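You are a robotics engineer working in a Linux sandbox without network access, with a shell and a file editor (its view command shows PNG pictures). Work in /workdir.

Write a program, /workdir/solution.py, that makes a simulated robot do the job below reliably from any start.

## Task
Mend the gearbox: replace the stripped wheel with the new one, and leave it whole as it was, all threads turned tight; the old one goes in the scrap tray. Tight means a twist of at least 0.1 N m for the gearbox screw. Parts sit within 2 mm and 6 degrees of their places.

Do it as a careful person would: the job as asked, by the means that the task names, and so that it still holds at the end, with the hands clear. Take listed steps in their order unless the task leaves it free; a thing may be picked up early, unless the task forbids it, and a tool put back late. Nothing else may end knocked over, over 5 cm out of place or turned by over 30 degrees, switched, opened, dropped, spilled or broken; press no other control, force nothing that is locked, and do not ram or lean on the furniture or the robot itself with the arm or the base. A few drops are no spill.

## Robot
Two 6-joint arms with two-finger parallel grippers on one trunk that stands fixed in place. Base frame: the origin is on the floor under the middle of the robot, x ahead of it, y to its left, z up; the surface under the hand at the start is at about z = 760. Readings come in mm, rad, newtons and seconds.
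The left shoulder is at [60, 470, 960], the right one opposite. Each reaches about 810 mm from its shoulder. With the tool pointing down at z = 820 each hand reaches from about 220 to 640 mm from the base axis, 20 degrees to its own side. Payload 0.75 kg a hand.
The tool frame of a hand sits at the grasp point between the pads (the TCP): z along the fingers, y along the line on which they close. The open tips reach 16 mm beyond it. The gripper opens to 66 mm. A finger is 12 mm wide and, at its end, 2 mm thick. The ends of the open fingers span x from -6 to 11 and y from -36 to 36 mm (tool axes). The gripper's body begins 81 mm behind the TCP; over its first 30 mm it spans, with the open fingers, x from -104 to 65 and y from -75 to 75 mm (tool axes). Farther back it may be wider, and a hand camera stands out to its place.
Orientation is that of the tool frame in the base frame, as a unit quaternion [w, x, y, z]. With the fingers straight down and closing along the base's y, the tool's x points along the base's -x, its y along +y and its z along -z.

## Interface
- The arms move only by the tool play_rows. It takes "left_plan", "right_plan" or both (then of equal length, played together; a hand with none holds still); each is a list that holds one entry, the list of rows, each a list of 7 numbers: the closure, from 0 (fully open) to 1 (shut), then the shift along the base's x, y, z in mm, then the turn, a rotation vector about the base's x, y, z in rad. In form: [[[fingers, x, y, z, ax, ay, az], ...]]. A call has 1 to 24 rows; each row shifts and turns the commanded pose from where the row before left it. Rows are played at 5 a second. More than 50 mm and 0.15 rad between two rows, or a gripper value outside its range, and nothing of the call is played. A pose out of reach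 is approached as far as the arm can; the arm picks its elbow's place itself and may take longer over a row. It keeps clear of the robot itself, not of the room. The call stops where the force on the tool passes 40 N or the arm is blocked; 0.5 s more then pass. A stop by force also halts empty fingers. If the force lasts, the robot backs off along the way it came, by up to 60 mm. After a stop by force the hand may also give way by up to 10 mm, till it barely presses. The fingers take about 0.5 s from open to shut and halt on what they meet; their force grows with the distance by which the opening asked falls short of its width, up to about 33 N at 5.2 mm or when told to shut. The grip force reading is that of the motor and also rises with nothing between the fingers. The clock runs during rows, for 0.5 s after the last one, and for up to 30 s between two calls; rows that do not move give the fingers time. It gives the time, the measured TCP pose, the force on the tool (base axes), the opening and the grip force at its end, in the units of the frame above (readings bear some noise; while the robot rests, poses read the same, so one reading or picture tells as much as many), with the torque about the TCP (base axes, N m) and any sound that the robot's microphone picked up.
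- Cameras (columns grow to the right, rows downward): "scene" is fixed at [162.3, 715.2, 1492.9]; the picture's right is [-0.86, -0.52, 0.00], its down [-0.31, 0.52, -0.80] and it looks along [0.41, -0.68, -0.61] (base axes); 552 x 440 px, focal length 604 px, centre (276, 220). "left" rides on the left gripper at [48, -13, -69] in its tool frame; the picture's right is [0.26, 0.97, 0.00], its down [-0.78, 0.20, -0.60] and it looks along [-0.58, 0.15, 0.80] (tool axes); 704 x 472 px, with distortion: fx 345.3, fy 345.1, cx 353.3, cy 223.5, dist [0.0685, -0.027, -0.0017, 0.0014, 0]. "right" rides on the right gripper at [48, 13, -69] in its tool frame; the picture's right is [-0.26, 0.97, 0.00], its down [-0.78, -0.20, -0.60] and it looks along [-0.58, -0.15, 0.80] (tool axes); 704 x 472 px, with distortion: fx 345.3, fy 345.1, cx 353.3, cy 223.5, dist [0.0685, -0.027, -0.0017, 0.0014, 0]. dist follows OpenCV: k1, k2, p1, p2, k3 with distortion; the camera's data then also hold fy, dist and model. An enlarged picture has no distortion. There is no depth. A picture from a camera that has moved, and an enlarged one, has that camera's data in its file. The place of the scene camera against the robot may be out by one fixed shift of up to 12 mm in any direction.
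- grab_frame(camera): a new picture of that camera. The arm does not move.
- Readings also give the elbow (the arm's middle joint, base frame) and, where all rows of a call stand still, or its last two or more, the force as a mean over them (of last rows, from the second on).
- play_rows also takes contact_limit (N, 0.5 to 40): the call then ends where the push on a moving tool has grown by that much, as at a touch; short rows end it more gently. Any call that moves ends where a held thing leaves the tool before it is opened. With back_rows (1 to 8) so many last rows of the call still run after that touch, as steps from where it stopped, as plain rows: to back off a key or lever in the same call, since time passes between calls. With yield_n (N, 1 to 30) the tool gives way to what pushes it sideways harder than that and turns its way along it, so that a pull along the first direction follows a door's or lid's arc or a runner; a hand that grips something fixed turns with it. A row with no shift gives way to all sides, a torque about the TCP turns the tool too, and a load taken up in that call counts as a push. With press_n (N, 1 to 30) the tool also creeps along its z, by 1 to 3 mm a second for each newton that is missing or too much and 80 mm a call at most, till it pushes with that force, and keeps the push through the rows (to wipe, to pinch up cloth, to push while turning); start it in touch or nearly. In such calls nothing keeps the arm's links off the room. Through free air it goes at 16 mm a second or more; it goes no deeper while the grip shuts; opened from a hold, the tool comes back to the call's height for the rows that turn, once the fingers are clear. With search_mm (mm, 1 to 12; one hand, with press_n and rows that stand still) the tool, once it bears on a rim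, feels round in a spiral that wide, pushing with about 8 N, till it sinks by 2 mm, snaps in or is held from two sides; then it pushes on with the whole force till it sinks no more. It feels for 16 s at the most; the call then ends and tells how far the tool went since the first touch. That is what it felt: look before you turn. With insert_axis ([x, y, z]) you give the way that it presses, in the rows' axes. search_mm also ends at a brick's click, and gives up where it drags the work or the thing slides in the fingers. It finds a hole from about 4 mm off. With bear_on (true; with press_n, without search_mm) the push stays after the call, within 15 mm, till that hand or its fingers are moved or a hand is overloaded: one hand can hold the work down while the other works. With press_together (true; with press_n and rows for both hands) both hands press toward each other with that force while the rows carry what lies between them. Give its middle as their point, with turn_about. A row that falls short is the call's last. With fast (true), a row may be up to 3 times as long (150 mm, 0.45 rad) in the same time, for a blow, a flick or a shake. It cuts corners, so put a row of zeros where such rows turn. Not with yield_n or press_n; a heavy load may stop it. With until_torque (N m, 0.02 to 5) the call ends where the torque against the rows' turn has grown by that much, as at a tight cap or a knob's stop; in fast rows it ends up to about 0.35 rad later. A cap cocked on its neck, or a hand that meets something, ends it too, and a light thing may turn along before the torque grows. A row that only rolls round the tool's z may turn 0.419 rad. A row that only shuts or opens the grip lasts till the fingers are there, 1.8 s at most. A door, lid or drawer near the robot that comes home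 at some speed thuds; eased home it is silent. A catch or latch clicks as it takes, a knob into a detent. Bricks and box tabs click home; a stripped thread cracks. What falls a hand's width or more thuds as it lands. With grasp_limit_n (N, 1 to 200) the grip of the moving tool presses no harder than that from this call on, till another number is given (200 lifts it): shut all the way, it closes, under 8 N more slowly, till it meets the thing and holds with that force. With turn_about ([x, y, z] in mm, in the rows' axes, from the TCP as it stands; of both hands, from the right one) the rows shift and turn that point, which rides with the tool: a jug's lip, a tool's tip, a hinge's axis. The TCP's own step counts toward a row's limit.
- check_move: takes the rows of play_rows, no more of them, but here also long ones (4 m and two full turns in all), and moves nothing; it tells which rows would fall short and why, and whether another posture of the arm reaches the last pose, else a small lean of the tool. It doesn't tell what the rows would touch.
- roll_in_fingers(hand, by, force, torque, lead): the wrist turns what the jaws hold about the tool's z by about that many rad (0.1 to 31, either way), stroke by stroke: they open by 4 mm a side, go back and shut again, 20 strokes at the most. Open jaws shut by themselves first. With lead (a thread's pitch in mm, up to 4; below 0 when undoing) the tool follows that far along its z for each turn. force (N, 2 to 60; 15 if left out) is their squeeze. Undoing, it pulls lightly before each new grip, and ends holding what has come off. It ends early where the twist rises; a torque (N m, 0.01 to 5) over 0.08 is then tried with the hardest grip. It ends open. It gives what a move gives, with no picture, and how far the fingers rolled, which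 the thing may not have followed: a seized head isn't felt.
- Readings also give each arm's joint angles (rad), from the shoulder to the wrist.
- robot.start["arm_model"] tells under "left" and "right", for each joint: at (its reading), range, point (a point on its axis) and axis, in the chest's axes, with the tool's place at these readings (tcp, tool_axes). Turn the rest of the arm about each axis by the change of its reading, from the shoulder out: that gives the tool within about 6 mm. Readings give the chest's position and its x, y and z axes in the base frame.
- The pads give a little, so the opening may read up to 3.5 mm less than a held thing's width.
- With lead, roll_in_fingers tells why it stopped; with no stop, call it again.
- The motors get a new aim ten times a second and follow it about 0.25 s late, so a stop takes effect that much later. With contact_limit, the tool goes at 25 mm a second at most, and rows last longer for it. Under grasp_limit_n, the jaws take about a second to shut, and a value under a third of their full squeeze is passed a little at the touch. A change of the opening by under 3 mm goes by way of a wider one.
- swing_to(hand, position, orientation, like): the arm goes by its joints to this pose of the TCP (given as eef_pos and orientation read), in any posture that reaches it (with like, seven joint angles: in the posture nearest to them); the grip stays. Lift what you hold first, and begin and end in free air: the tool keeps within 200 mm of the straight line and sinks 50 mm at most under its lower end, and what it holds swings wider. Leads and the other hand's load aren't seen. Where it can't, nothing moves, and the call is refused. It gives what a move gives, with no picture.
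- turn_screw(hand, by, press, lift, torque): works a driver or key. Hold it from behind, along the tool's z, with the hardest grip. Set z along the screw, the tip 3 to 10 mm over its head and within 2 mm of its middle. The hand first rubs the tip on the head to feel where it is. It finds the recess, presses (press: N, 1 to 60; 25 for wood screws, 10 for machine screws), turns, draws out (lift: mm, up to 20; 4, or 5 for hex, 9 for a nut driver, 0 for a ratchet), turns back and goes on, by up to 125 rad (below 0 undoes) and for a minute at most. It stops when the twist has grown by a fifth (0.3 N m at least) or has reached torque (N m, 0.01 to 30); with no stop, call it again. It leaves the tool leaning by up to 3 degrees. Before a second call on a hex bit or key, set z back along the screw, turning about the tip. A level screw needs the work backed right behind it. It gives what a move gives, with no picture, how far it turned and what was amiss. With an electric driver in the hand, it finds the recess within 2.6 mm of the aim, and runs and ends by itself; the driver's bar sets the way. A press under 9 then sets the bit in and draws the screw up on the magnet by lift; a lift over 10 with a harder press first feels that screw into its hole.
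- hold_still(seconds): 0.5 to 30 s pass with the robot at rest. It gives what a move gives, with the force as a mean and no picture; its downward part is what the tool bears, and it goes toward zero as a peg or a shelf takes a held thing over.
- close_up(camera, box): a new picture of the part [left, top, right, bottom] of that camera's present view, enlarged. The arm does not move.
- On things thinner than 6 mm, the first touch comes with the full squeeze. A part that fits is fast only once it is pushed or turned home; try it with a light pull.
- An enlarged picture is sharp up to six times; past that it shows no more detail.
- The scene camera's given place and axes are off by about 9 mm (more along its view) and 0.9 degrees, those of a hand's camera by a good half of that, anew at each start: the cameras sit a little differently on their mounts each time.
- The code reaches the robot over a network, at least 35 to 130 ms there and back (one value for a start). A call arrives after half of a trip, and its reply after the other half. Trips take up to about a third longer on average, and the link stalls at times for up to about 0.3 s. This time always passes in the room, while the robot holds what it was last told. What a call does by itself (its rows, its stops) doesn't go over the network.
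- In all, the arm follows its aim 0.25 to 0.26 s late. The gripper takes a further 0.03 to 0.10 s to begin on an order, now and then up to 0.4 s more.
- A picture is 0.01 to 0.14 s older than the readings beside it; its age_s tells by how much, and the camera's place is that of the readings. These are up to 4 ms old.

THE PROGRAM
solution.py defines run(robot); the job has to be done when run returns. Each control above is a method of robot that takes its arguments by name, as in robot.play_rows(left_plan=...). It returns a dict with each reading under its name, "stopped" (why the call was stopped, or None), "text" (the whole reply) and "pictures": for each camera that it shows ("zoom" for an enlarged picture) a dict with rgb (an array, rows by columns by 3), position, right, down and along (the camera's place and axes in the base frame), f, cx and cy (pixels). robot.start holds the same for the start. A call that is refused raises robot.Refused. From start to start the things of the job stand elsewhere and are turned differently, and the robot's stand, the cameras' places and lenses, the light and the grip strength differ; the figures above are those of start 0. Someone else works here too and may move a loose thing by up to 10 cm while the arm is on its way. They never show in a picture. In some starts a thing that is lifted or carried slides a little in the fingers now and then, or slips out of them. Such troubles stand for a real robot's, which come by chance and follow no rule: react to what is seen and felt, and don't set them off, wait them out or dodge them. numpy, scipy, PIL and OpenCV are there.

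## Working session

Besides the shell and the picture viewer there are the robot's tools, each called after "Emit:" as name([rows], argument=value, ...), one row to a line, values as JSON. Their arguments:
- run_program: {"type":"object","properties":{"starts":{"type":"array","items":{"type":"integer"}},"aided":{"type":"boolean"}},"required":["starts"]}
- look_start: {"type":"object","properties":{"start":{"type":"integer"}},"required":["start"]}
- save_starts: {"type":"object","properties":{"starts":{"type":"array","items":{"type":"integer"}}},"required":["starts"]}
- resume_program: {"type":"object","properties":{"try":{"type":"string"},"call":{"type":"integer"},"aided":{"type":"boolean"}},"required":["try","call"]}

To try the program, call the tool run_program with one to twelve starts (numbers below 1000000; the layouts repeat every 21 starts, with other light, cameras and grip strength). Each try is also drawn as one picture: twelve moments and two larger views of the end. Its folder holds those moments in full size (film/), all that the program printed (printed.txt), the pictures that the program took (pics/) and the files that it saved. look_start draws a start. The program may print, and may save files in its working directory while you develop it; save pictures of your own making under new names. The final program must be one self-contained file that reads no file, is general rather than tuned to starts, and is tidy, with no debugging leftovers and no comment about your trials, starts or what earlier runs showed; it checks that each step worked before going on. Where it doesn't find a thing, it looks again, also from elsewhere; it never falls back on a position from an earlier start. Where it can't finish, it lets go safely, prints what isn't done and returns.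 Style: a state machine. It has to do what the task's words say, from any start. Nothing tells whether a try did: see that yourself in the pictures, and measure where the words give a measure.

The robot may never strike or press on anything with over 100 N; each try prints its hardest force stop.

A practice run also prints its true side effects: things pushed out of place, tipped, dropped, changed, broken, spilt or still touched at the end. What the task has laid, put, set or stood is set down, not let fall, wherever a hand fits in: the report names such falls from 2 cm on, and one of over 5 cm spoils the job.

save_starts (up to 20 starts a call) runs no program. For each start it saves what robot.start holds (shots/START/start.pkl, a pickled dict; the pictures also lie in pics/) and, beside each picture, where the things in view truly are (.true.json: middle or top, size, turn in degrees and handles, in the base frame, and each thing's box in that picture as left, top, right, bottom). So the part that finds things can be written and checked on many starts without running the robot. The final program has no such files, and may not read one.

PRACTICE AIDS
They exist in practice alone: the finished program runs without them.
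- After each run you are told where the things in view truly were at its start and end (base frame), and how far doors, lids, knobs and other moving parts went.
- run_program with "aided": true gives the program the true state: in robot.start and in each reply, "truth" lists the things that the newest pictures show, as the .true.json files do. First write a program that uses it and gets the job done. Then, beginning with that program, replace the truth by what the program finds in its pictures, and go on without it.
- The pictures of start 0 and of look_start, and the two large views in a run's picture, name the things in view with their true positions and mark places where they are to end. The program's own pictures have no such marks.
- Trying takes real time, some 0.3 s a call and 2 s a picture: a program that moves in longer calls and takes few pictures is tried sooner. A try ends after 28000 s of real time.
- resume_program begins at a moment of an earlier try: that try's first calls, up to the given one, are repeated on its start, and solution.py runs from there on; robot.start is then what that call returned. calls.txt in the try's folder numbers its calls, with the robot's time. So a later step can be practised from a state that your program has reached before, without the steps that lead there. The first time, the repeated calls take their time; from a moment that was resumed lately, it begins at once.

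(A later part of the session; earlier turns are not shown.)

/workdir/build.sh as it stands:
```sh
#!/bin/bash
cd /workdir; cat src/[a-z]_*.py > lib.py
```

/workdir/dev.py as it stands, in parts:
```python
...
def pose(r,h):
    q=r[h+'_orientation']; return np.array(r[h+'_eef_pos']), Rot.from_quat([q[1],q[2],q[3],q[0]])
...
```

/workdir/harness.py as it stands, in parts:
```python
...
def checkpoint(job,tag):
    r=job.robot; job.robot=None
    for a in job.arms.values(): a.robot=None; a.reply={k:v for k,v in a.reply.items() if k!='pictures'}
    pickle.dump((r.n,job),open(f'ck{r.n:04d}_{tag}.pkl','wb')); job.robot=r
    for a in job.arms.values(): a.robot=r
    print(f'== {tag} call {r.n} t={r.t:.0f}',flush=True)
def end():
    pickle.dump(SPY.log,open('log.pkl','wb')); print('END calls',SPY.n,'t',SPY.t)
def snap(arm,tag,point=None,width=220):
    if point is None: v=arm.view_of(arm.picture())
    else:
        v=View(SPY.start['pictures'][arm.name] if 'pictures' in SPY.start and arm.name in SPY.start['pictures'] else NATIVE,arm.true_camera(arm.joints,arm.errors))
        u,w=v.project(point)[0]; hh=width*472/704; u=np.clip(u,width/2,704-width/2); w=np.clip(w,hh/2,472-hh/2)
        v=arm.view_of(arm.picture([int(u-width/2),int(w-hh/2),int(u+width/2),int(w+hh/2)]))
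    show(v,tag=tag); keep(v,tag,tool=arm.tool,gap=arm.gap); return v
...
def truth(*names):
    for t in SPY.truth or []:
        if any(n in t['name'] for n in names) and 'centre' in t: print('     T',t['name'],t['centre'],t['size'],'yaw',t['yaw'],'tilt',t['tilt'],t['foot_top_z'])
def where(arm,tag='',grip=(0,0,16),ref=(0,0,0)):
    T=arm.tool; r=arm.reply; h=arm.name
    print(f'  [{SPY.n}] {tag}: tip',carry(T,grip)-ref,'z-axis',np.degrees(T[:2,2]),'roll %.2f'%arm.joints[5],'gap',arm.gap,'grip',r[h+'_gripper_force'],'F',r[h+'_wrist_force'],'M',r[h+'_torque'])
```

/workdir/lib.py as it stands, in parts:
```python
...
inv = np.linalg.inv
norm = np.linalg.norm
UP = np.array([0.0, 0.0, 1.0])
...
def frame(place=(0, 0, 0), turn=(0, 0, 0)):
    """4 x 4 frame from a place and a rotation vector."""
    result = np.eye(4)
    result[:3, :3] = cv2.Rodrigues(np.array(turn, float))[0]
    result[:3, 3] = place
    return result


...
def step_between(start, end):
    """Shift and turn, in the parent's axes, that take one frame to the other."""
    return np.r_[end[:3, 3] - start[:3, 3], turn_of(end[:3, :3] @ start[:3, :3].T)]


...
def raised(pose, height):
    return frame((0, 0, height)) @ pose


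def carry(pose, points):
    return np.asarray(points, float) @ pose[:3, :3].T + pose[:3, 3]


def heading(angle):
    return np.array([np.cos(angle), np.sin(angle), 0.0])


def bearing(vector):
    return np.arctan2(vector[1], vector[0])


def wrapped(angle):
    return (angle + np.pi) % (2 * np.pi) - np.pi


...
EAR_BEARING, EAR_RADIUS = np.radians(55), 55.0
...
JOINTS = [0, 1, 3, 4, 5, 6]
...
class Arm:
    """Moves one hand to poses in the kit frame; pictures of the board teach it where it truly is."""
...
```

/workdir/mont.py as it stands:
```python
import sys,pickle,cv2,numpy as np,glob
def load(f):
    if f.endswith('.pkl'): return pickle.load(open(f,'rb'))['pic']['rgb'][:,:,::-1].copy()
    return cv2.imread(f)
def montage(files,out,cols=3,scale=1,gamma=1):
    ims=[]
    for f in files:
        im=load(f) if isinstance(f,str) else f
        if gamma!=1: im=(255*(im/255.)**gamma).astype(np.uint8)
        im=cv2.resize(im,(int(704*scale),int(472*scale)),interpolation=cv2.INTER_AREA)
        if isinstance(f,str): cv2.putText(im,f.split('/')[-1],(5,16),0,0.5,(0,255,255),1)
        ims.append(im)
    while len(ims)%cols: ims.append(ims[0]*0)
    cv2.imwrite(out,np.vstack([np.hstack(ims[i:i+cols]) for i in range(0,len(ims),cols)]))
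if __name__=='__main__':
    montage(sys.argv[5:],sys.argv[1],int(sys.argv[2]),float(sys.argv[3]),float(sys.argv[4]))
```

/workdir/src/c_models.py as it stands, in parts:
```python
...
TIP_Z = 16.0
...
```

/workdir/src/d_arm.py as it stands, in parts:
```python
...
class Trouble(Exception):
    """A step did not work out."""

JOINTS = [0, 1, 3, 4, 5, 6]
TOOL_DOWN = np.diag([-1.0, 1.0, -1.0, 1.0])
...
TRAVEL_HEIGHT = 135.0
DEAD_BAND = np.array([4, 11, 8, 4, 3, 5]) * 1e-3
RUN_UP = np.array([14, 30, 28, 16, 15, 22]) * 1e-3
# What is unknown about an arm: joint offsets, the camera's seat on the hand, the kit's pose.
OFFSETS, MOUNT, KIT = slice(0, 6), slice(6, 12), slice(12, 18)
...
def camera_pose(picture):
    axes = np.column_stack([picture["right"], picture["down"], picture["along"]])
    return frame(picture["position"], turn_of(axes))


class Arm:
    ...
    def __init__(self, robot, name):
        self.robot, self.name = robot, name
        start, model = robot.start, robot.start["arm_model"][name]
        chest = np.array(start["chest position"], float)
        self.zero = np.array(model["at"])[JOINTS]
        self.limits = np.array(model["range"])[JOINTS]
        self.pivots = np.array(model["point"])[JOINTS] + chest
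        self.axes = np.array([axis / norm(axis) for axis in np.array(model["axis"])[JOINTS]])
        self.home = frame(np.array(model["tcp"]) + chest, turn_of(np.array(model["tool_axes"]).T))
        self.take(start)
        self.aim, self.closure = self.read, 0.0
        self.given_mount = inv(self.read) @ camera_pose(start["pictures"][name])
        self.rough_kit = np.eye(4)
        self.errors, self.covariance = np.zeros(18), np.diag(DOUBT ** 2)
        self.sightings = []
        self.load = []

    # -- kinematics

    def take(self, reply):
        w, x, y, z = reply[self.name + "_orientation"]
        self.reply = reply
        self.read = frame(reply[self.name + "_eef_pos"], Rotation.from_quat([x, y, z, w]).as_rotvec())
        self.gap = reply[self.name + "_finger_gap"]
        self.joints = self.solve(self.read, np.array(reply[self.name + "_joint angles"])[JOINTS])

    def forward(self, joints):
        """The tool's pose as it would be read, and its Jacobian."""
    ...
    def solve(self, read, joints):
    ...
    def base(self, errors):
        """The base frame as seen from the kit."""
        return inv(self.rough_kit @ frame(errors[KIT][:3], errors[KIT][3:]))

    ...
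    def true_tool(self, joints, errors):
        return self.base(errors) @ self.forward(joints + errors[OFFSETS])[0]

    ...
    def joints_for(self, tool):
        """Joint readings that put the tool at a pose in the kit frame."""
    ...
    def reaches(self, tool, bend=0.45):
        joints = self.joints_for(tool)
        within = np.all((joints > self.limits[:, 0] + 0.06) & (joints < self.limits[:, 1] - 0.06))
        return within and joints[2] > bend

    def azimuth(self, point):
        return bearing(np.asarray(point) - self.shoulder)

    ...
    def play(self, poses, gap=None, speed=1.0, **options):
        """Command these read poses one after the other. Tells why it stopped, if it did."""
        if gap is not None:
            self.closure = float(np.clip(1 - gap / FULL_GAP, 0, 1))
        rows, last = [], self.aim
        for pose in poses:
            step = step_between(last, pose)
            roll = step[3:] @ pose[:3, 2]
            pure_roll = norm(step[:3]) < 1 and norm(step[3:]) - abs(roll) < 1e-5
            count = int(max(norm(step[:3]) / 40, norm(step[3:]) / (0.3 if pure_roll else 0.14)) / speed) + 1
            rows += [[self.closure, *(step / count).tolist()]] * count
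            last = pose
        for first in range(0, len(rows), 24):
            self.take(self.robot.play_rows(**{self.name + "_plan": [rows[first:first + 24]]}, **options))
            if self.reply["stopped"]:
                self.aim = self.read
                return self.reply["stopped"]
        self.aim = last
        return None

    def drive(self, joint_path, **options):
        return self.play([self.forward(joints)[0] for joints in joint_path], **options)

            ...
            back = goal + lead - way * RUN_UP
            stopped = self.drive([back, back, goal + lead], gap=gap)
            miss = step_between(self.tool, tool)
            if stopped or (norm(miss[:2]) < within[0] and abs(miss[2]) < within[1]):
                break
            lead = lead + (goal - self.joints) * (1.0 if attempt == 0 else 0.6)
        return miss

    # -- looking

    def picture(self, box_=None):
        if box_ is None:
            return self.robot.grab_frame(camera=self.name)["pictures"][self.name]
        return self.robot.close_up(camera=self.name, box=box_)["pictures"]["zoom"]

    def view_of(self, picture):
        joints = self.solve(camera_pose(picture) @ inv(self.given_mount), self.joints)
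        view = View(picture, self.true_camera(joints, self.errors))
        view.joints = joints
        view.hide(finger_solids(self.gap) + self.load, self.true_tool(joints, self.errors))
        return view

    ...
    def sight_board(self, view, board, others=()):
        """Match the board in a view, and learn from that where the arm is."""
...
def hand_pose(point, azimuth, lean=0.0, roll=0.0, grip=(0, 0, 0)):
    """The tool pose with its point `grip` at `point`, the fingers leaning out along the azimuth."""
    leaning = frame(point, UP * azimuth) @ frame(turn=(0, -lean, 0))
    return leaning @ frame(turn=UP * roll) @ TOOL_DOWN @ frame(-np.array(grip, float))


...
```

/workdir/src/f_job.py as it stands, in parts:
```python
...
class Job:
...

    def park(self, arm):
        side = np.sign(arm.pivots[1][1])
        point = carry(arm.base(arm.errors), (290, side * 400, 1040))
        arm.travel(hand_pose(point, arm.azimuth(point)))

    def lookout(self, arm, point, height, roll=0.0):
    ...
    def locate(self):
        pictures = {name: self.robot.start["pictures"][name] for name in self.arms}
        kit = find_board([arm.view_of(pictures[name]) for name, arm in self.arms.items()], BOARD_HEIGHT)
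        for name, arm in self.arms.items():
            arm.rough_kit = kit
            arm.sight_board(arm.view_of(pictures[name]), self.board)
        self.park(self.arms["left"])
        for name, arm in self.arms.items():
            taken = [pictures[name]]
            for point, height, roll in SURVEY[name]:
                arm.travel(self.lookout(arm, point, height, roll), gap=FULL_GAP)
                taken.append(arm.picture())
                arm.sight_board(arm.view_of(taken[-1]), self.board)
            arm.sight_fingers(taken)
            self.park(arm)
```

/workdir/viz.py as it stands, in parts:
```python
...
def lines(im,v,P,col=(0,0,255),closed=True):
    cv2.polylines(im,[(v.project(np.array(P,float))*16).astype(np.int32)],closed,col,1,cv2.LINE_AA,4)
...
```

```bash
cd /workdir; python3 - <<'E'
s=open('src/d_arm.py').read()
a=s.index("    def drive(self"); b=s.index("    # -- looking")
s=s[:a]+'''    def trace(self, path, learn=False, **options):
        """Move along a path of joints; each joint's command leads it by what its friction takes."""
        commands, here, last_way = [], self.joints, np.zeros(6)
        middle, half = self.lead.mean(axis=0), (self.lead[1] - self.lead[0]) / 2
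        for joints in path:
            way = np.clip((joints - here) / 0.005, -1, 1)
            way = np.where((np.abs(way) < 1) & (len(commands) > 0) & (way * last_way >= 0), last_way, way)
            if np.abs(way - last_way).max() > 0.9:
                commands.append(here + middle + 0.8 * half * way)
            commands.append(joints + middle + half * way)
            here, last_way = joints, way
        stopped = self.play([self.forward(joints)[0] for joints in commands], **options)
        if learn and not stopped:
            miss = np.clip(here - self.joints, -0.03, 0.03) * (np.abs(last_way) == 1)
            self.lead += miss * (0.45 + 0.15 * np.outer([-1, 1], last_way))
        return stopped

    def swing_to(self, tool):
        """Go to a pose in free air by an absolute order, after which the commanded pose is known."""
        joints = self.joints_for(tool)
        self.aim = self.forward(joints)[0]
        x, y, z, w = Rotation.from_matrix(self.aim[:3, :3]).as_quat().tolist()
        self.take(self.robot.swing_to(hand=self.name, position=self.aim[:3, 3].tolist(), orientation=[w, x, y, z],
                                      like=np.insert(joints, 2, 0).tolist()))

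    def set_gap(self, gap, **options):
        self.trace([self.joints], gap=gap, **options)

    def lifted(self, joints, height):
        """These joints with the shoulder raised till the tool is at least that high."""
        joints = joints.copy()
        for _ in range(4):
            tool = self.true_tool(joints, self.errors)
            joints[1] -= max(height - tool[2, 3], 0) / norm((tool[:3, 3] - self.shoulder)[:2])
        return joints

    def travel(self, tool, gap=None, height=TRAVEL_HEIGHT):
        """Go to a pose by way of the free air above the kit."""
        begin, goal = self.joints, self.joints_for(tool)
        count = int(np.abs((goal - begin) * [14, 14, 10, 9, 9, 7.5]).max()) + 1
        over = [self.lifted(begin + (goal - begin) * k / count, height) for k in range(count + 1)]
        stopped = self.trace(over[:1]) if self.tool[2, 3] < height - 10 else None
        stopped = stopped or self.trace(over[1:] + [goal], gap=gap, learn=True)
        if stopped:
            raise Trouble(f"the {self.name} arm was stopped on its way: {stopped}")

    def glide(self, *tools, **options):
        """Go through these poses in straight lines."""
        return self.trace([self.joints_for(tool) for tool in tools], **options)

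    def run_up(self, tool, height):
        """A path that comes straight down on a pose, with the sideways joints brought home above it."""
        goal, above = self.joints_for(tool), self.joints_for(raised(tool, height))
        above[SIDEWAYS] = goal[SIDEWAYS]
        aside = above.copy()
        aside[SIDEWAYS] -= 0.012
        return [aside, above, (above + goal) / 2, goal]

'''+s[b:]
s=s.replace("RUN_UP = np.array([14, 30, 28, 16, 15, 22]) * 1e-3\n","SAG = np.array([0, 10, 5, 0, 0, 0]) * 1e-3\nSIDEWAYS = [0, 3, 5]\n")
s=s.replace("        self.load = []\n","        self.load = []\n        self.lead = np.outer([-1, 1], DEAD_BAND) - SAG\n")
s=s.replace("norm(step[3:]) / (0.3 if pure_roll else 0.14)","norm(step[3:]) / (0.41 if pure_roll else 0.145)").replace("norm(step[:3]) / 40","norm(step[:3]) / 45")
s=s.replace("pure_roll = norm(step[:3]) < 1 and norm(step[3:]) - abs(roll) < 1e-5","pure_roll = norm(step[:3]) < PURE[0] and norm(np.cross(step[3:], pose[:3, 2])) < PURE[1]").replace("            roll = step[3:] @ pose[:3, 2]\n","").replace("JOINTS = [0,","PURE = [1, 0.004]\nJOINTS = [0,")
open('src/d_arm.py','w').write(s)
s=open('src/f_job.py').read()
s=s.replace("""        self.park(self.arms["left"])
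""","""        for arm in self.arms.values():
            arm.swing_to(self.rest(arm))
""").replace("""    def park(self, arm):
        side = np.sign(arm.pivots[1][1])
        point = carry(arm.base(arm.errors), (290, side * 400, 1040))
        arm.travel(hand_pose(point, arm.azimuth(point)))
""","""    def rest(self, arm):
        side = np.sign(arm.pivots[1][1])
        point = carry(arm.base(arm.errors), (310, side * 340, 1040))
        return hand_pose(point, arm.azimuth(point))

    def park(self, arm):
        arm.travel(self.rest(arm))
""")
open('src/f_job.py','w').write(s)
E
./build.sh
cat > solution.py <<'E'
import sys; sys.path.insert(0,'/workdir')
from harness import *
def run(robot):
    job=begin(robot); job.locate(); checkpoint(job,'located'); a=job.arms['right']
    S=-55*heading(EAR_BEARING); az=a.azimuth(S)
    P=lambda z,roll:hand_pose(S+UP*z,az,0,roll,grip=(2,0,16))
    a.travel(P(150,0))
    for sh,tilt in((1,0),(3,0),(10,0),(30,0),(0,.005),(0,.01),(0,.03),(0,.06)):
        z=a.aim[:3,2]; w=0.4*z+tilt*a.aim[:3,0]
        try:
            robot.play_rows(right_plan=[[[0,sh,0,0,*w.tolist()],[0,-sh,0,0,*(-w).tolist()]]]); harness_n=1; job.robot.n+=1; print('ok',sh,tilt)
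        except robot.Refused as e: print('refused',sh,tilt,str(e)[:150])
    for name,S in(('right',S),('left',-S)):
        a=job.arms[name]; az=a.azimuth(S); P=lambda z,roll:hand_pose(S+UP*z,az,0,roll,grip=(2,0,16))
        a.travel(P(95,-1.5),gap=15); print('lead',a.lead*1e3)
        for k in range(12):
            T=P(75,-1.5); a.trace([a.joints_for(P(90,-1.5))]*(k>0)+a.run_up(T,15),learn=True); print(name,k,step_between(T,a.tool)[:3],(a.joints-a.joints_for(T))*1e3)
        print('lead',a.lead*1e3)
        for k in range(4):
            a.glide(P(100,-1.5),learn=True); e=step_between(P(100,-1.5),a.tool)[:3]; a.glide(T,learn=True); print('up',e,'down',step_between(T,a.tool)[:3])
        print('lead',a.lead*1e3); job.park(a)
    end()
E
```

```text
(no output)
```

Emit:
run_program(starts=[0,7], aided=true)

```text
start 0: the program ran to its end; ended at 171 s after 79 calls; force stops 0; side effects: none; picture: runs/012_start0/film.png
truly, at the start (base frame, mm): wheel middle [479.0, 178.0, 786.0], turned 69.0 degrees; gearbox cover middle [405.0, -10.0, 824.0], turned -125.0 degrees; gearbox screw middle [437.0, 35.0, 812.0], turned -90.0 degrees; gearbox screw middle [374.0, -55.0, 812.0], turned -90.0 degrees; scrap top [500.0, -280.0, 776.0], turned -90.0 degrees; yellow stubby screwdriver middle [375.0, -261.0, 820.0], turned 96.0 degrees; spare wiper motor middle [423.0, -69.0, 802.0], turned -90.0 degrees; gearbox kit board middle [445.0, -30.0, 784.0], turned -90.0 degrees; scrap tray middle [500.0, -280.0, 785.0], turned -90.0 degrees; red motor switch middle [638.0, -260.0, 878.0], turned to 12.0 degrees (shut -12.0, open 12.0); black switch box middle [638.0, -260.0, 865.0], turned -90.0 degrees
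truly, at the end (base frame, mm): wheel middle [479.0, 178.0, 786.0], turned 69.0 degrees; gearbox cover middle [405.0, -10.0, 824.0], turned -125.0 degrees; gearbox screw middle [437.0, 35.0, 812.0], turned -90.0 degrees; gearbox screw middle [374.0, -55.0, 812.0], turned -90.0 degrees; scrap top [500.0, -280.0, 776.0], turned -90.0 degrees; yellow stubby screwdriver middle [375.0, -261.0, 820.0], turned 96.0 degrees; scrap tray middle [500.0, -280.0, 785.0], turned -90.0 degrees; red motor switch middle [638.0, -260.0, 878.0], turned to 12.0 degrees (shut -12.0, open 12.0); spare wiper motor middle [423.0, -69.0, 802.0], turned -90.0 degrees; black switch box middle [638.0, -260.0, 865.0], turned -90.0 degrees; red supply lead middle [650.0, -400.0, 861.0]; black test lead middle [669.0, -493.0, 871.0]; gearbox kit board middle [445.0, -30.0, 784.0], turned -90.0 degrees
truly, parts that move: red motor switch turns from -12 (shut) to 12 (open) degrees: 12 at the start, 12 to 12 on the way, 12 at the end; yellow pointer turns from 0 (shut) to 140 (open) degrees: 97 at the start, 97 to 97 on the way, 97 at the end
   4.     4.99   6.19]]
right 0 [ 0.28  0.33 -0.05] [-0.85  1.62 -2.79  2.23  1.18  2.64]
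right 1 [ 0.99 -0.67  0.27] [-2.57  2.73 -5.92  0.73  7.07 -2.89]
right 2 [ 0.07 -0.37 -0.73] [-0.2  -2.31  6.78 -0.91 -7.68 -0.36]
right 3 [-0.83  0.72  0.63] [ 0.31 -1.33  0.2   4.93 -0.01  0.42]
right 4 [ 0.38 -0.05 -0.02] [ 0.43 -2.13  3.97 -2.93 -5.77  0.98]
right 5 [-0.01  0.03 -0.62] [ 0.5   3.05 -3.37 -1.24  3.38  2.6 ]
right 6 [-0.22  0.82 -0.45] [ 0.05  4.31 -6.26  3.41  4.53  2.63]
right 7 [ 0.6  -0.46 -0.21] [-0.28  2.01 -2.92 -3.21  3.36 -1.97]
right 8 [ 0.27 -0.66  0.17] [-0.86 -3.81  6.34 -0.92 -5.72 -0.96]
right 9 [ 0.49 -0.16 -0.03] [-0.76  1.53 -2.69 -0.48  2.41 -0.81]
right 10 [-0.32  0.03 -0.73] [ 0.43 -0.21  2.97  0.28 -3.44  1.89]
right 11 [0.11 0.54 0.98] [  1.2    4.2  -11.11  -2.04  11.84   1.88]
lead [[ -6.58 -25.13 -16.    -3.96  -5.94  -7.01]
 [  2.83 -10.     3.08   4.08   1.64   2.56]]
up [-0.62 -0.17 -5.95] down [-0.12  0.26  3.15]
up [-0.45 -0.95 -3.66] down [0.18 0.54 2.04]
up [ 0.06 -0.02 -1.77] down [ 0.88 -0.44  1.37]
up [ 0.16 -1.11 -0.55] down [0.38 0.33 0.35]
lead [[ -6.58 -34.99 -15.98  -3.96  -6.01  -7.01]
 [  2.83  -8.66   2.6    4.08   0.13   2.56]]
lead [[ -4.42 -20.25 -16.67  -4.    -2.73  -3.07]
 [  3.32  -3.87  -1.49   4.     0.68   5.97]]
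left 0 [-0.38  0.33 -1.51] [-0.37 -0.52  6.07  1.39 -4.03  1.03]
left 1 [-0.29 -0.86  0.09] [  0.86   5.04 -10.03   1.43   6.51   2.17]
left 2 [ 0.41  0.14 -1.33] [ -0.73   8.89 -12.7    0.08   9.1    2.52]
left 3 [-0.48  0.61 -4.54] [ 0.78  5.92  3.78 -2.5  -3.2  -0.09]
left 4 [-1.76  1.67 -9.56] [ -0.92   6.74  19.06   3.7  -12.85   0.37]
left 5 [-0.48 -0.28 -3.34] [ 2.44  8.88 -5.96 -4.3   2.97  4.21]
left 6 [-0.38  0.33 -2.22] [-0.78  3.24  1.19  2.57 -0.38 -2.08]
left 7 [-0.69 -0.66 -0.32] [  0.75   5.9  -10.3    2.62   8.46  -0.61]
left 8 [-1.37  0.69 -6.34] [-0.11  5.35 10.93  3.14 -7.79 -1.4 ]
left 9 [ 0.52  0.83 -2.82] [-1.22  3.22  3.23 -1.22 -3.75 -2.21]
left 10 [ 0.91  0.16 -0.01] [-1.2   4.4  -8.46 -0.49  4.9   2.12]
left 11 [ 0.22 -0.36 -1.41] [ 0.3   4.61 -4.18 -0.51  0.4  -0.79]
lead [[ -4.37 -20.25 -14.46  -5.77  -2.93  -4.64]
 [  3.43  -3.87   2.93   0.46   0.58   2.83]]
up [-0.17  0.85 -8.15] down [ 0.21 -0.15  0.88]
up [-0.88  1.44 -8.17] down [0.6  0.06 2.39]
up [ 0.31  0.68 -3.34] down [-0.69  1.32 -3.34]
up [-0.09  0.39 -0.71] down [0.8  0.27 2.09]
lead [[ -4.37 -34.11 -23.86  -5.77  -9.53  -4.64]
 [  3.43 -11.42   6.52   0.46   5.38   2.83]]
END calls 76 t 171.1

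start 7: the program ran to its end; ended at 179 s after 79 calls; force stops 0; side effects: none; picture: runs/012_start7/film.png
truly, at the start (base frame, mm): wheel middle [456.0, 226.0, 786.0], turned -26.0 degrees; gearbox cover middle [405.0, 40.0, 824.0], turned -125.0 degrees; gearbox screw middle [437.0, 85.0, 812.0], turned -90.0 degrees; gearbox screw middle [374.0, -5.0, 812.0], turned -90.0 degrees; scrap top [500.0, -230.0, 776.0], turned -90.0 degrees; yellow stubby screwdriver middle [375.0, -211.0, 820.0], turned 96.0 degrees; spare wiper motor middle [423.0, -19.0, 802.0], turned -90.0 degrees; gearbox kit board middle [445.0, 20.0, 784.0], turned -90.0 degrees; scrap tray middle [500.0, -230.0, 785.0], turned -90.0 degrees; red motor switch middle [638.0, -211.0, 878.0], turned to 12.0 degrees (shut -12.0, open 12.0); black switch box middle [638.0, -210.0, 865.0], turned -90.0 degrees
truly, at the end (base frame, mm): wheel middle [456.0, 226.0, 786.0], turned -26.0 degrees; gearbox cover middle [405.0, 40.0, 824.0], turned -125.0 degrees; gearbox screw middle [437.0, 85.0, 812.0], turned -90.0 degrees; gearbox screw middle [374.0, -5.0, 812.0], turned -90.0 degrees; scrap top [500.0, -230.0, 776.0], turned -90.0 degrees; yellow stubby screwdriver middle [375.0, -211.0, 820.0], turned 96.0 degrees; scrap tray middle [500.0, -230.0, 785.0], turned -90.0 degrees; red supply lead middle [650.0, -350.0, 861.0]; red motor switch middle [638.0, -211.0, 878.0], turned to 12.0 degrees (shut -12.0, open 12.0); black switch box middle [638.0, -210.0, 865.0], turned -90.0 degrees; black test lead middle [669.0, -444.0, 871.0]; spare wiper motor middle [423.0, -19.0, 802.0], turned -90.0 degrees; black crocodile clip middle [717.0, -395.0, 886.0],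 turned -90.0 degrees; yellow pointer middle [737.0, -340.0, 901.0], turned to 97.0 degrees (shut 0.0, open 140.0); gearbox kit board middle [445.0, 20.0, 784.0], turned -90.0 degrees
truly, parts that move: red motor switch turns from -12 (shut) to 12 (open) degrees: 12 at the start, 12 to 12 on the way, 12 at the end; yellow pointer turns from 0 (shut) to 140 (open) degrees: 97 at the start, 97 to 97 on the way, 97 at the end
4.     5.1    0.66]]
right 0 [ 2.99 -0.83 -1.12] [ -4.68   8.34 -11.91  -1.74   6.36  -0.46]
right 1 [-0.71 -2.99 -6.95] [-3.31  3.47 17.14  4.08 -9.61 -0.41]
right 2 [0.01 2.37 4.38] [  1.14  -0.24 -14.39   3.24   8.53   0.54]
right 3 [0.54 1.54 1.82] [  2.33   3.79 -13.33  -4.62   7.27   5.2 ]
right 4 [-0.6  -2.28 -4.09] [-2.55 -0.47 14.82  3.46 -7.78 -3.35]
right 5 [-0.28 -0.18 -1.58] [  0.24  -2.74  10.54   0.08 -10.73   0.18]
right 6 [ 0.12 -0.15  1.83] [ 0.53 -3.53  0.44 -2.48  1.46 -1.42]
right 7 [1.39 0.09 2.65] [ -3.23   1.86 -12.46   3.42  10.85  -1.93]
right 8 [0.13 1.73 0.12] [  2.43   5.6  -11.01  -2.63   3.74   2.97]
right 9 [ 1.   -1.25 -1.53] [-3.04  0.5   4.28  0.88 -3.28 -3.24]
right 10 [-0.69  0.65  2.04] [ 0.48 -0.82 -5.38  3.35  6.46 -2.64]
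right 11 [ 0.53  0.33 -0.09] [ 0.92 -1.19  2.55 -3.92 -5.54  3.64]
lead [[ -8.59 -26.15 -22.1   -4.93  -2.09  -8.6 ]
 [  4.1  -12.79   2.27   2.14   2.78   1.21]]
up [-0.27 -0.93 -5.59] down [-1.17 -1.17  1.55]
up [ 0.02 -0.72 -3.64] down [1.21 0.67 3.41]
up [ 0.81 -0.19 -1.24] down [ 0.21 -0.15  1.51]
up [ 1.02 -0.5  -2.41] down [ 0.92 -0.05  0.65]
lead [[ -8.59 -37.27 -20.15  -4.93  -4.85  -8.6 ]
 [  4.1  -12.24   2.58   2.14   1.14   1.21]]
lead [[ -5.56 -28.43 -23.13  -4.     1.7   -5.63]
 [  0.19  -5.14  -3.54   4.     3.95   3.42]]
left 0 [-0.32  0.62 -0.67] [-1.3   2.06 -1.48  2.6   4.43  5.54]
left 1 [ 0.98  0.44 -0.41] [-1.43  4.83 -7.51 -1.3   6.41  0.13]
left 2 [-0.5   1.06 -0.14] [-0.77 -5.78 11.17  0.26 -7.34  3.51]
left 3 [ 0.49  1.34 -0.05] [-2.59 -4.19  7.88  0.51 -5.86 -5.59]
left 4 [ 0.49 -1.05 -0.79] [  0.2    7.21 -10.6    1.33   5.79  -1.65]
left 5 [-1.21  0.35  0.69] [ 0.54 -4.67  6.23  1.83 -1.06 -1.2 ]
left 6 [ 0.61 -0.32  1.13] [-0.07 -2.28  0.28 -0.92 -2.56 -2.86]
left 7 [ 0.3   0.32 -0.8 ] [-2.44 -0.01  2.77  4.48 -3.75 -4.  ]
left 8 [-0.72  0.44 -1.08] [ 0.41  2.96 -1.73  0.01  5.05  1.72]
left 9 [ 0.29 -0.43 -0.62] [ 1.38  5.35 -7.71 -3.4   5.66  3.57]
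left 10 [-0.49  0.06  1.96] [-0.67 -7.79  7.59  3.59 -5.01  1.6 ]
left 11 [ 0.69  0.35 -0.32] [-1.14  2.59 -3.7  -0.66  2.82 -4.11]
lead [[ -3.19 -28.52 -24.09  -6.49  -1.06  -4.64]
 [  4.94  -5.32  -5.45  -0.99   2.57   5.41]]
up [ 0.84  0.61 -2.89] down [0.19 1.46 1.13]
up [ 0.22  0.78 -1.73] down [0.98 0.15 1.88]
up [ 1.24 -0.   -0.77] down [1.   0.17 0.44]
up [ 0.74 -0.42  0.16] down [-0.02  1.25  0.68]
lead [[ -3.19 -33.12 -22.17  -6.01  -2.42  -4.64]
 [  4.94  -3.69  -5.3   -0.03   4.57   5.41]]
END calls 76 t 178.9
```

```bash
cd /workdir; grep -h "^ok\|refused" runs/012_start0/printed.txt; cat > t4.py <<'E'
from viz import *
class R: pass
for run,s in(('012_start0',0),('012_start7',7)):
    L=pickle.load(open(f'runs/{run}/log.pkl','rb')); r=R(); r.start=pickle.load(open(f'shots/{s}/start.pkl','rb'))
    for h in('right','left'):
        a=Arm(r,h); E=[]; Q=[]
        for n,name,k,rr in L:
            if h+'_plan' in k:
                a.take(rr); q=np.array(rr[h+'_joint angles'])[JOINTS]; E.append(step_between(a.forward(q)[0],a.read)*[1,1,1,1e3,1e3,1e3]); Q.append(q)
        E=np.array(E); print(run,h,E.mean(0),E.std(0)); Q=np.array(Q)
        if s==0: print((Q[-21:-8]-Q[-21:-8].mean(0))*1e3)
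        idle=np.array([np.r_[rr[h+'_eef_pos'],np.array(rr[h+'_orientation'])*1e3,np.array(rr[h+'_joint angles'])*1e3] for n,name,k,rr in L if name=='play_rows' and h+'_plan' not in k and (30<n<48 if h=='left' else 60<n<74)]); print('idle std',idle.std(0))
E
python3 t4.py
```

```text
ok 1 0
refused 3 0 row 1 steps farther than a row can; nothing moved
refused 10 0 row 1 steps farther than a row can; nothing moved
refused 30 0 row 1 steps farther than a row can; nothing moved
ok 0 0.005
ok 0 0.01
ok 0 0.03
ok 0 0.06
012_start0 right [ 0.05 -0.01 -0.1   0.6   0.2  -0.24] [0.3  0.26 0.37 1.18 1.31 1.1 ]
[[ -1.85   5.23  -2.92  -0.85   1.62  -1.38]
 [  0.15  -1.77  12.08  -0.85 -15.38  -1.38]
 [  0.15  -1.77   5.08   6.15  -6.38  -1.38]
 [  0.15  -1.77   9.08  -2.85 -12.38   0.62]
 [  0.15   4.23   2.08  -0.85  -5.38   2.62]
 [  0.15   5.23  -2.92   4.15  -1.38   0.62]
 [  0.15   2.23   2.08  -3.85  -3.38  -1.38]
 [ -1.85  -2.77  12.08  -0.85 -13.38  -1.38]
 [  0.15   2.23   0.08  -0.85  -3.38   0.62]
 [  0.15   0.23   7.08   1.15  -8.38   0.62]
 [  2.15   5.23  -6.92  -0.85   5.62   0.62]
 [  0.15  -9.77 -43.92  -0.85  68.62   0.62]
 [  0.15  -6.77   7.08   1.15  -6.38   0.62]]
idle std [0.09 0.15 0.08 0.   0.   0.   0.36 0.84 0.42 0.   0.   0.   0.92 0.  ]
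012_start0 left [ 0.18  0.02 -0.18  0.22  0.44 -0.03] [0.31 0.3  0.34 0.87 1.15 0.99]
[[  0.38  -1.62  -0.38   0.15  -1.92   2.62]
 [ -1.62   3.38  -3.38   0.15   0.08   0.62]
 [  0.38   1.38   8.62  -0.85  -8.92  -0.38]
 [  0.38   1.38  25.62   2.15 -18.92   0.62]
 [  1.38   1.38   4.62  -4.85  -6.92   2.62]
 [  0.38  -1.62   6.62   2.15  -4.92  -2.38]
 [  0.38  -0.62  -2.38   2.15   0.08  -0.38]
 [  0.38  -0.62  18.62   2.15 -15.92  -0.38]
 [ -1.62  -1.62  10.62  -0.85  -8.92  -2.38]
 [ -1.62  -1.62  -2.38  -0.85  -1.92   0.62]
 [  0.38  -0.62   3.62   0.15  -4.92  -0.38]
 [  0.38   1.38 -64.38  -0.85  70.08  -0.38]
 [  0.38  -0.62  -5.38  -0.85   3.08  -0.38]]
idle std [0.34 0.26 0.07 0.   0.61 0.   0.   1.   1.57 0.   0.42 0.   0.   0.  ]
012_start7 right [-0.36 -0.14  0.03  0.16  0.25  0.05] [0.33 0.25 0.42 1.08 0.96 0.99]
idle std [0.07 0.26 0.08 0.   0.27 0.   0.   0.   0.84 0.   0.5  0.   0.   0.  ]
012_start7 left [-0.26 -0.28  0.03 -0.29 -0.34 -0.  ] [0.24 0.26 0.33 1.23 0.86 1.06]
idle std [0.1  0.24 0.16 0.   0.48 0.   0.   0.87 0.49 0.   0.77 0.   0.96 0.  ]
```

```bash
cd /workdir; python3 - <<'E'
s=open('src/d_arm.py').read()
s=s.replace('''        self.joints = self.solve(self.read, np.array(reply[self.name + "_joint angles"])[JOINTS])
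''','''        coarse = np.array(reply[self.name + "_joint angles"])[JOINTS]
        tool, jacobian = self.forward(coarse)
        weighted = jacobian.T * READING_WEIGHT
        self.joints = coarse + np.linalg.solve(weighted @ jacobian + np.eye(6), weighted @ step_between(tool, self.read))
''')
s=s.replace("SIDEWAYS = [0, 3, 5]\n","SIDEWAYS = [0, 3, 5]\nREADING_WEIGHT = (0.0005 / np.array([.15, .15, .15, .001, .001, .001])) ** 2\n").replace("PURE = [1, 0.004]","PURE = [1, 0.04]")
s=s.replace('''    def trace(self, path, learn=False, **options):''','''    def trace(self, path, learn=0.0, slack=0.0, **options):''')
s=s.replace('''        for joints in path:
            way = np.clip((joints - here) / 0.005, -1, 1)
''','''        driven = np.ptp([here] + list(path), axis=0) >= slack
        for joints in path:
            way = np.clip((joints - here) / 0.005, -1, 1) * driven
''')
s=s.replace("self.lead += miss * (0.45 + 0.15 * np.outer([-1, 1], last_way))","self.lead += learn * miss * (0.8 + 0.2 * np.outer([-1, 1], last_way))").replace("gap=gap, learn=True)","gap=gap, learn=0.6)")
s=s.replace("DEAD_BAND = np.array([4, 11, 8, 4, 3, 5])","DEAD_BAND = np.array([4.5, 13, 10, 4, 3, 5])").replace("SAG = np.array([0, 10, 5, 0, 0, 0])","SAG = np.array([1, 19, 9, 0, 1, 1])")
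s=s.replace("return [aside, above, (above + goal) / 2, goal]","return [aside, above, goal]")
s=s.replace('''        joints = self.solve(camera_pose(picture) @ inv(self.given_mount), self.joints)
''','''        joints = self.joints
''')
open('src/d_arm.py','w').write(s)
E
cat > src/g_screws.py <<'E'

    # -- screws

    def screw_stance(self, screw):
        """The arm for a screw, its pose on the head by turning angle, and the angles that a stroke spans."""
        arm = min(self.arms.values(), key=lambda a: norm((screw - a.shoulder)[:2]))
        azimuth = arm.azimuth(screw)
        for lean in np.radians([0, 15, 20]):
            upright = hand_pose((0, 0, 0), azimuth, lean, grip=(2.5 + 10 * lean, 0, TIP_Z))
            angles = [a for a in np.linspace(-2.9, 2.9, 59)
                      if arm.reaches(frame(screw + UP * (EAR_TOP + 15), UP * a) @ upright, bend=0.25)]
            if len(angles) > 15:
                break
        inward = bearing(-screw) - azimuth - np.pi
        angles = [a for a in angles if abs(abs(wrapped(a - inward)) - CORNER_BEARING) > 0.4]
        return arm, lambda angle, z: frame(screw + UP * z, UP * angle) @ upright, (angles[0], angles[-1]), lean

    def turn_screw(self, screw, way, strokes):
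        arm, pose, span, lean = self.screw_stance(screw)
        first, last = span[::way]
        count = int(abs(last - first) / (0.14 if lean else 0.38)) + 1
        angles = np.linspace(first, last, count + 1)
        print('span', span, lean)
        arm.travel(pose(first, 75), gap=SCREW_GAP)
        view = arm.view_of(arm.picture())
        arm.sight_board(view, self.board)
        arm.glide(pose(first, 58), learn=0.6)
        shift, lead_in = np.zeros(3), []
        for stroke in range(strokes):
            for attempt in range(6):
                target = frame(shift) @ pose(first, EAR_TOP - 1.5)
                arm.trace(lead_in + arm.run_up(target, 17), gap=SCREW_GAP)
                head = carry(inv(arm.tool), screw + UP * EAR_TOP) - carry(inv(pose(first, 0)), screw)
                miss = step_between(arm.tool, pose(first, EAR_TOP))[:3]
                print('   land', head, miss, shift, arm.reply[arm.name + '_wrist_force'])
                lead_in = [arm.joints_for(raised(arm.tool, 14))]
                shift[:2] += 0.35 * np.clip(miss[:2], -2, 2)
                if abs(head[0]) < 2 and abs(head[1]) < 2 and miss[2] > -1.2:
                    break
                if norm(miss[:2]) < 2:
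                    shift[2] -= 1
            held = inv(pose(first, 0)) @ arm.tool
            arm.set_gap(0)
            z0 = arm.tool[2, 3]
            held = inv(pose(first, 0)) @ arm.tool
            arm.glide(*[pose(a, 0.8 * (a - first) / (2 * np.pi)) @ held for a in angles[1:]], slack=0.03)
            yield arm, arm.tool[2, 3] - z0
            arm.set_gap(13.5)
            lead_in = [arm.joints_for(pose(a, 58)) for a in angles[::-1]]
E
cat >> src/c_models.py <<'E'

EAR_TOP = 42.5
SCREW_GAP = 15.0
CORNER_BEARING = 1.0

E
./build.sh
cat > solution.py <<'E'
import sys; sys.path.insert(0,'/workdir')
from harness import *
def run(robot):
    job=begin(robot); job.locate(); checkpoint(job,'located')
    S=-55*heading(EAR_BEARING)
    for k,(a,dz) in enumerate(job.turn_screw(S,1,11)):
        where(a,'stroke %d dz %.2f'%(k,dz),ref=S); snap(a,'s%d'%k,S+UP*45,150); truth('gearbox screw')
    checkpoint(job,'turned')
    end()
E
```

```text
(no output)
```

Emit:
run_program(starts=[0], aided=true)

```text
start 0: the program ran to its end; ended at 251 s after 100 calls; force stops 0; side effects: gb cover is still touched; picture: runs/013_start0/film.png
truly, at the start (base frame, mm): wheel middle [479.0, 178.0, 786.0], turned 69.0 degrees; gearbox cover middle [405.0, -10.0, 824.0], turned -125.0 degrees; gearbox screw middle [437.0, 35.0, 812.0], turned -90.0 degrees; gearbox screw middle [374.0, -55.0, 812.0], turned -90.0 degrees; scrap top [500.0, -280.0, 776.0], turned -90.0 degrees; yellow stubby screwdriver middle [375.0, -261.0, 820.0], turned 96.0 degrees; spare wiper motor middle [423.0, -69.0, 802.0], turned -90.0 degrees; gearbox kit board middle [445.0, -30.0, 784.0], turned -90.0 degrees; scrap tray middle [500.0, -280.0, 785.0], turned -90.0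 degrees; red motor switch middle [638.0, -260.0, 878.0], turned to 12.0 degrees (shut -12.0, open 12.0); black switch box middle [638.0, -260.0, 865.0], turned -90.0 degrees
truly, at the end (base frame, mm): wheel middle [479.0, 179.0, 786.0], turned 69.0 degrees; gearbox cover middle [404.0, -10.0, 824.0], turned -125.0 degrees; gearbox screw middle [436.0, 35.0, 812.0], turned -90.0 degrees; gearbox screw middle [373.0, -55.0, 817.0], turned -83.0 degrees; spare wiper motor middle [422.0, -69.0, 802.0], turned -90.0 degrees; gearbox kit board middle [445.0, -30.0, 784.0], turned -90.0 degrees; scrap tray middle [500.0, -280.0, 785.0], turned -90.0 degrees; red battery lead middle [693.0, -100.0, 880.0]; black switch box middle [638.0, -260.0, 865.0], turned -90.0 degrees; red motor switch middle [638.0, -260.0, 878.0], turned to 12.0 degrees (shut -12.0, open 12.0); red crocodile clip middle [759.0, -128.0, 963.0], turned -85.0 degrees; lead battery middle [793.0, -131.0, 908.0], turned -85.0 degrees; red supply lead middle [650.0, -400.0, 861.0]; black battery lead middle [751.0, -277.0, 895.0]
truly, parts that move: red motor switch turns from -12 (shut) to 12 (open) degrees: 12 at the start, 12 to 12 on the way, 12 at the end; yellow pointer turns from 0 (shut) to 140 (open) degrees: 97 at the start, 97 to 97 on the way, 97 at the end
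[-0.27  1.2   0.78] [ 0.93 -0.68 -0.78] [ 0.48 -0.45  0.  ] [1.5, 0.5, 9.0]
  [63] stroke 5 dz 0.93: tip [-2.95 -2.27 44.35] z-axis [-0.15  0.23] roll -2.87 gap 9.7 grip 33.5 F [5.7, 6.2, 3.8] M [-0.25, -0.05, -0.09]
     T gearbox screw [435.0, 35.0, 812.0] [11.0, 11.0, 15.0] yaw -90.0 tilt 0 [804.0, 819.0]
     T gearbox screw [372.0, -56.0, 817.0] [11.0, 11.0, 15.0] yaw 67.0 tilt 0 [809.0, 824.0]
   land [0.49 0.68 0.75] [ 0.79  0.28 -0.74] [ 0.81 -0.69  0.  ] [1.0, -0.1, 10.3]
  [70] stroke 6 dz 0.39: tip [-2.07 -1.37 43.8 ] z-axis [0.26 0.63] roll -2.88 gap 9.7 grip 33.4 F [3.9, 6.1, 1.5] M [-0.01, -0.1, -0.07]
     T gearbox screw [435.0, 35.0, 812.0] [11.0, 11.0, 15.0] yaw -90.0 tilt 0 [804.0, 819.0]
     T gearbox screw [373.0, -55.0, 817.0] [11.0, 11.0, 15.0] yaw 35.0 tilt 0 [810.0, 825.0]
   land [-0.18  0.75  0.72] [ 0.59 -0.34 -0.71] [ 1.08 -0.59  0.  ] [-1.0, -1.8, 7.5]
  [77] stroke 7 dz 0.25: tip [-3.38 -2.3  43.66] z-axis [0.16 0.69] roll -2.87 gap 9.7 grip 33.0 F [3.9, 5.3, -1.3] M [-0.15, -0.02, -0.19]
     T gearbox screw [436.0, 35.0, 812.0] [11.0, 11.0, 15.0] yaw -90.0 tilt 0 [804.0, 819.0]
     T gearbox screw [373.0, -55.0, 818.0] [11.0, 11.0, 15.0] yaw 18.0 tilt 0 [810.0, 825.0]
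   land [0.15 1.55 0.69] [ 1.36 -0.32 -0.69] [ 1.29 -0.71  0.  ] [0.5, 2.8, 10.3]
  [84] stroke 8 dz -0.06: tip [-2.82 -1.59 43.38] z-axis [0.26 0.66] roll -2.88 gap 9.7 grip 33.4 F [6.6, 8.8, 3.7] M [-0.15, 0.07, -0.12]
     T gearbox screw [436.0, 35.0, 812.0] [11.0, 11.0, 15.0] yaw -90.0 tilt 0 [804.0, 819.0]
     T gearbox screw [372.0, -55.0, 818.0] [11.0, 11.0, 15.0] yaw -22.0 tilt 1 [810.0, 825.0]
   land [-0.62  0.89  0.48] [ 0.56 -0.74 -0.47] [ 1.76 -0.82  0.  ] [3.0, 3.4, 11.4]
  [91] stroke 9 dz 0.08: tip [-1.94 -0.98 43.54] z-axis [0.67 0.85] roll -2.86 gap 9.5 grip 32.9 F [5.4, 7.9, -1.4] M [-0.03, -0.1, -0.16]
     T gearbox screw [436.0, 35.0, 812.0] [11.0, 11.0, 15.0] yaw -90.0 tilt 0 [804.0, 819.0]
     T gearbox screw [373.0, -55.0, 817.0] [11.0, 11.0, 15.0] yaw -34.0 tilt 0 [810.0, 825.0]
   land [-0.44  0.12  0.92] [-0.15 -0.35 -0.92] [ 1.96 -1.08  0.  ] [1.7, 0.6, 10.4]
  [98] stroke 10 dz -0.21: tip [-2.65 -1.5  43.35] z-axis [0.37 0.6 ] roll -2.88 gap 9.7 grip 33.1 F [1.7, 1.7, 0.6] M [0.05, -0.11, -0.08]
     T gearbox screw [436.0, 35.0, 812.0] [11.0, 11.0, 15.0] yaw -90.0 tilt 0 [804.0, 819.0]
     T gearbox screw [372.0, -55.0, 818.0] [11.0, 11.0, 15.0] yaw -83.0 tilt 1 [810.0, 825.0]
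== turned call 100 t=251
END calls 100 t 251.4
```

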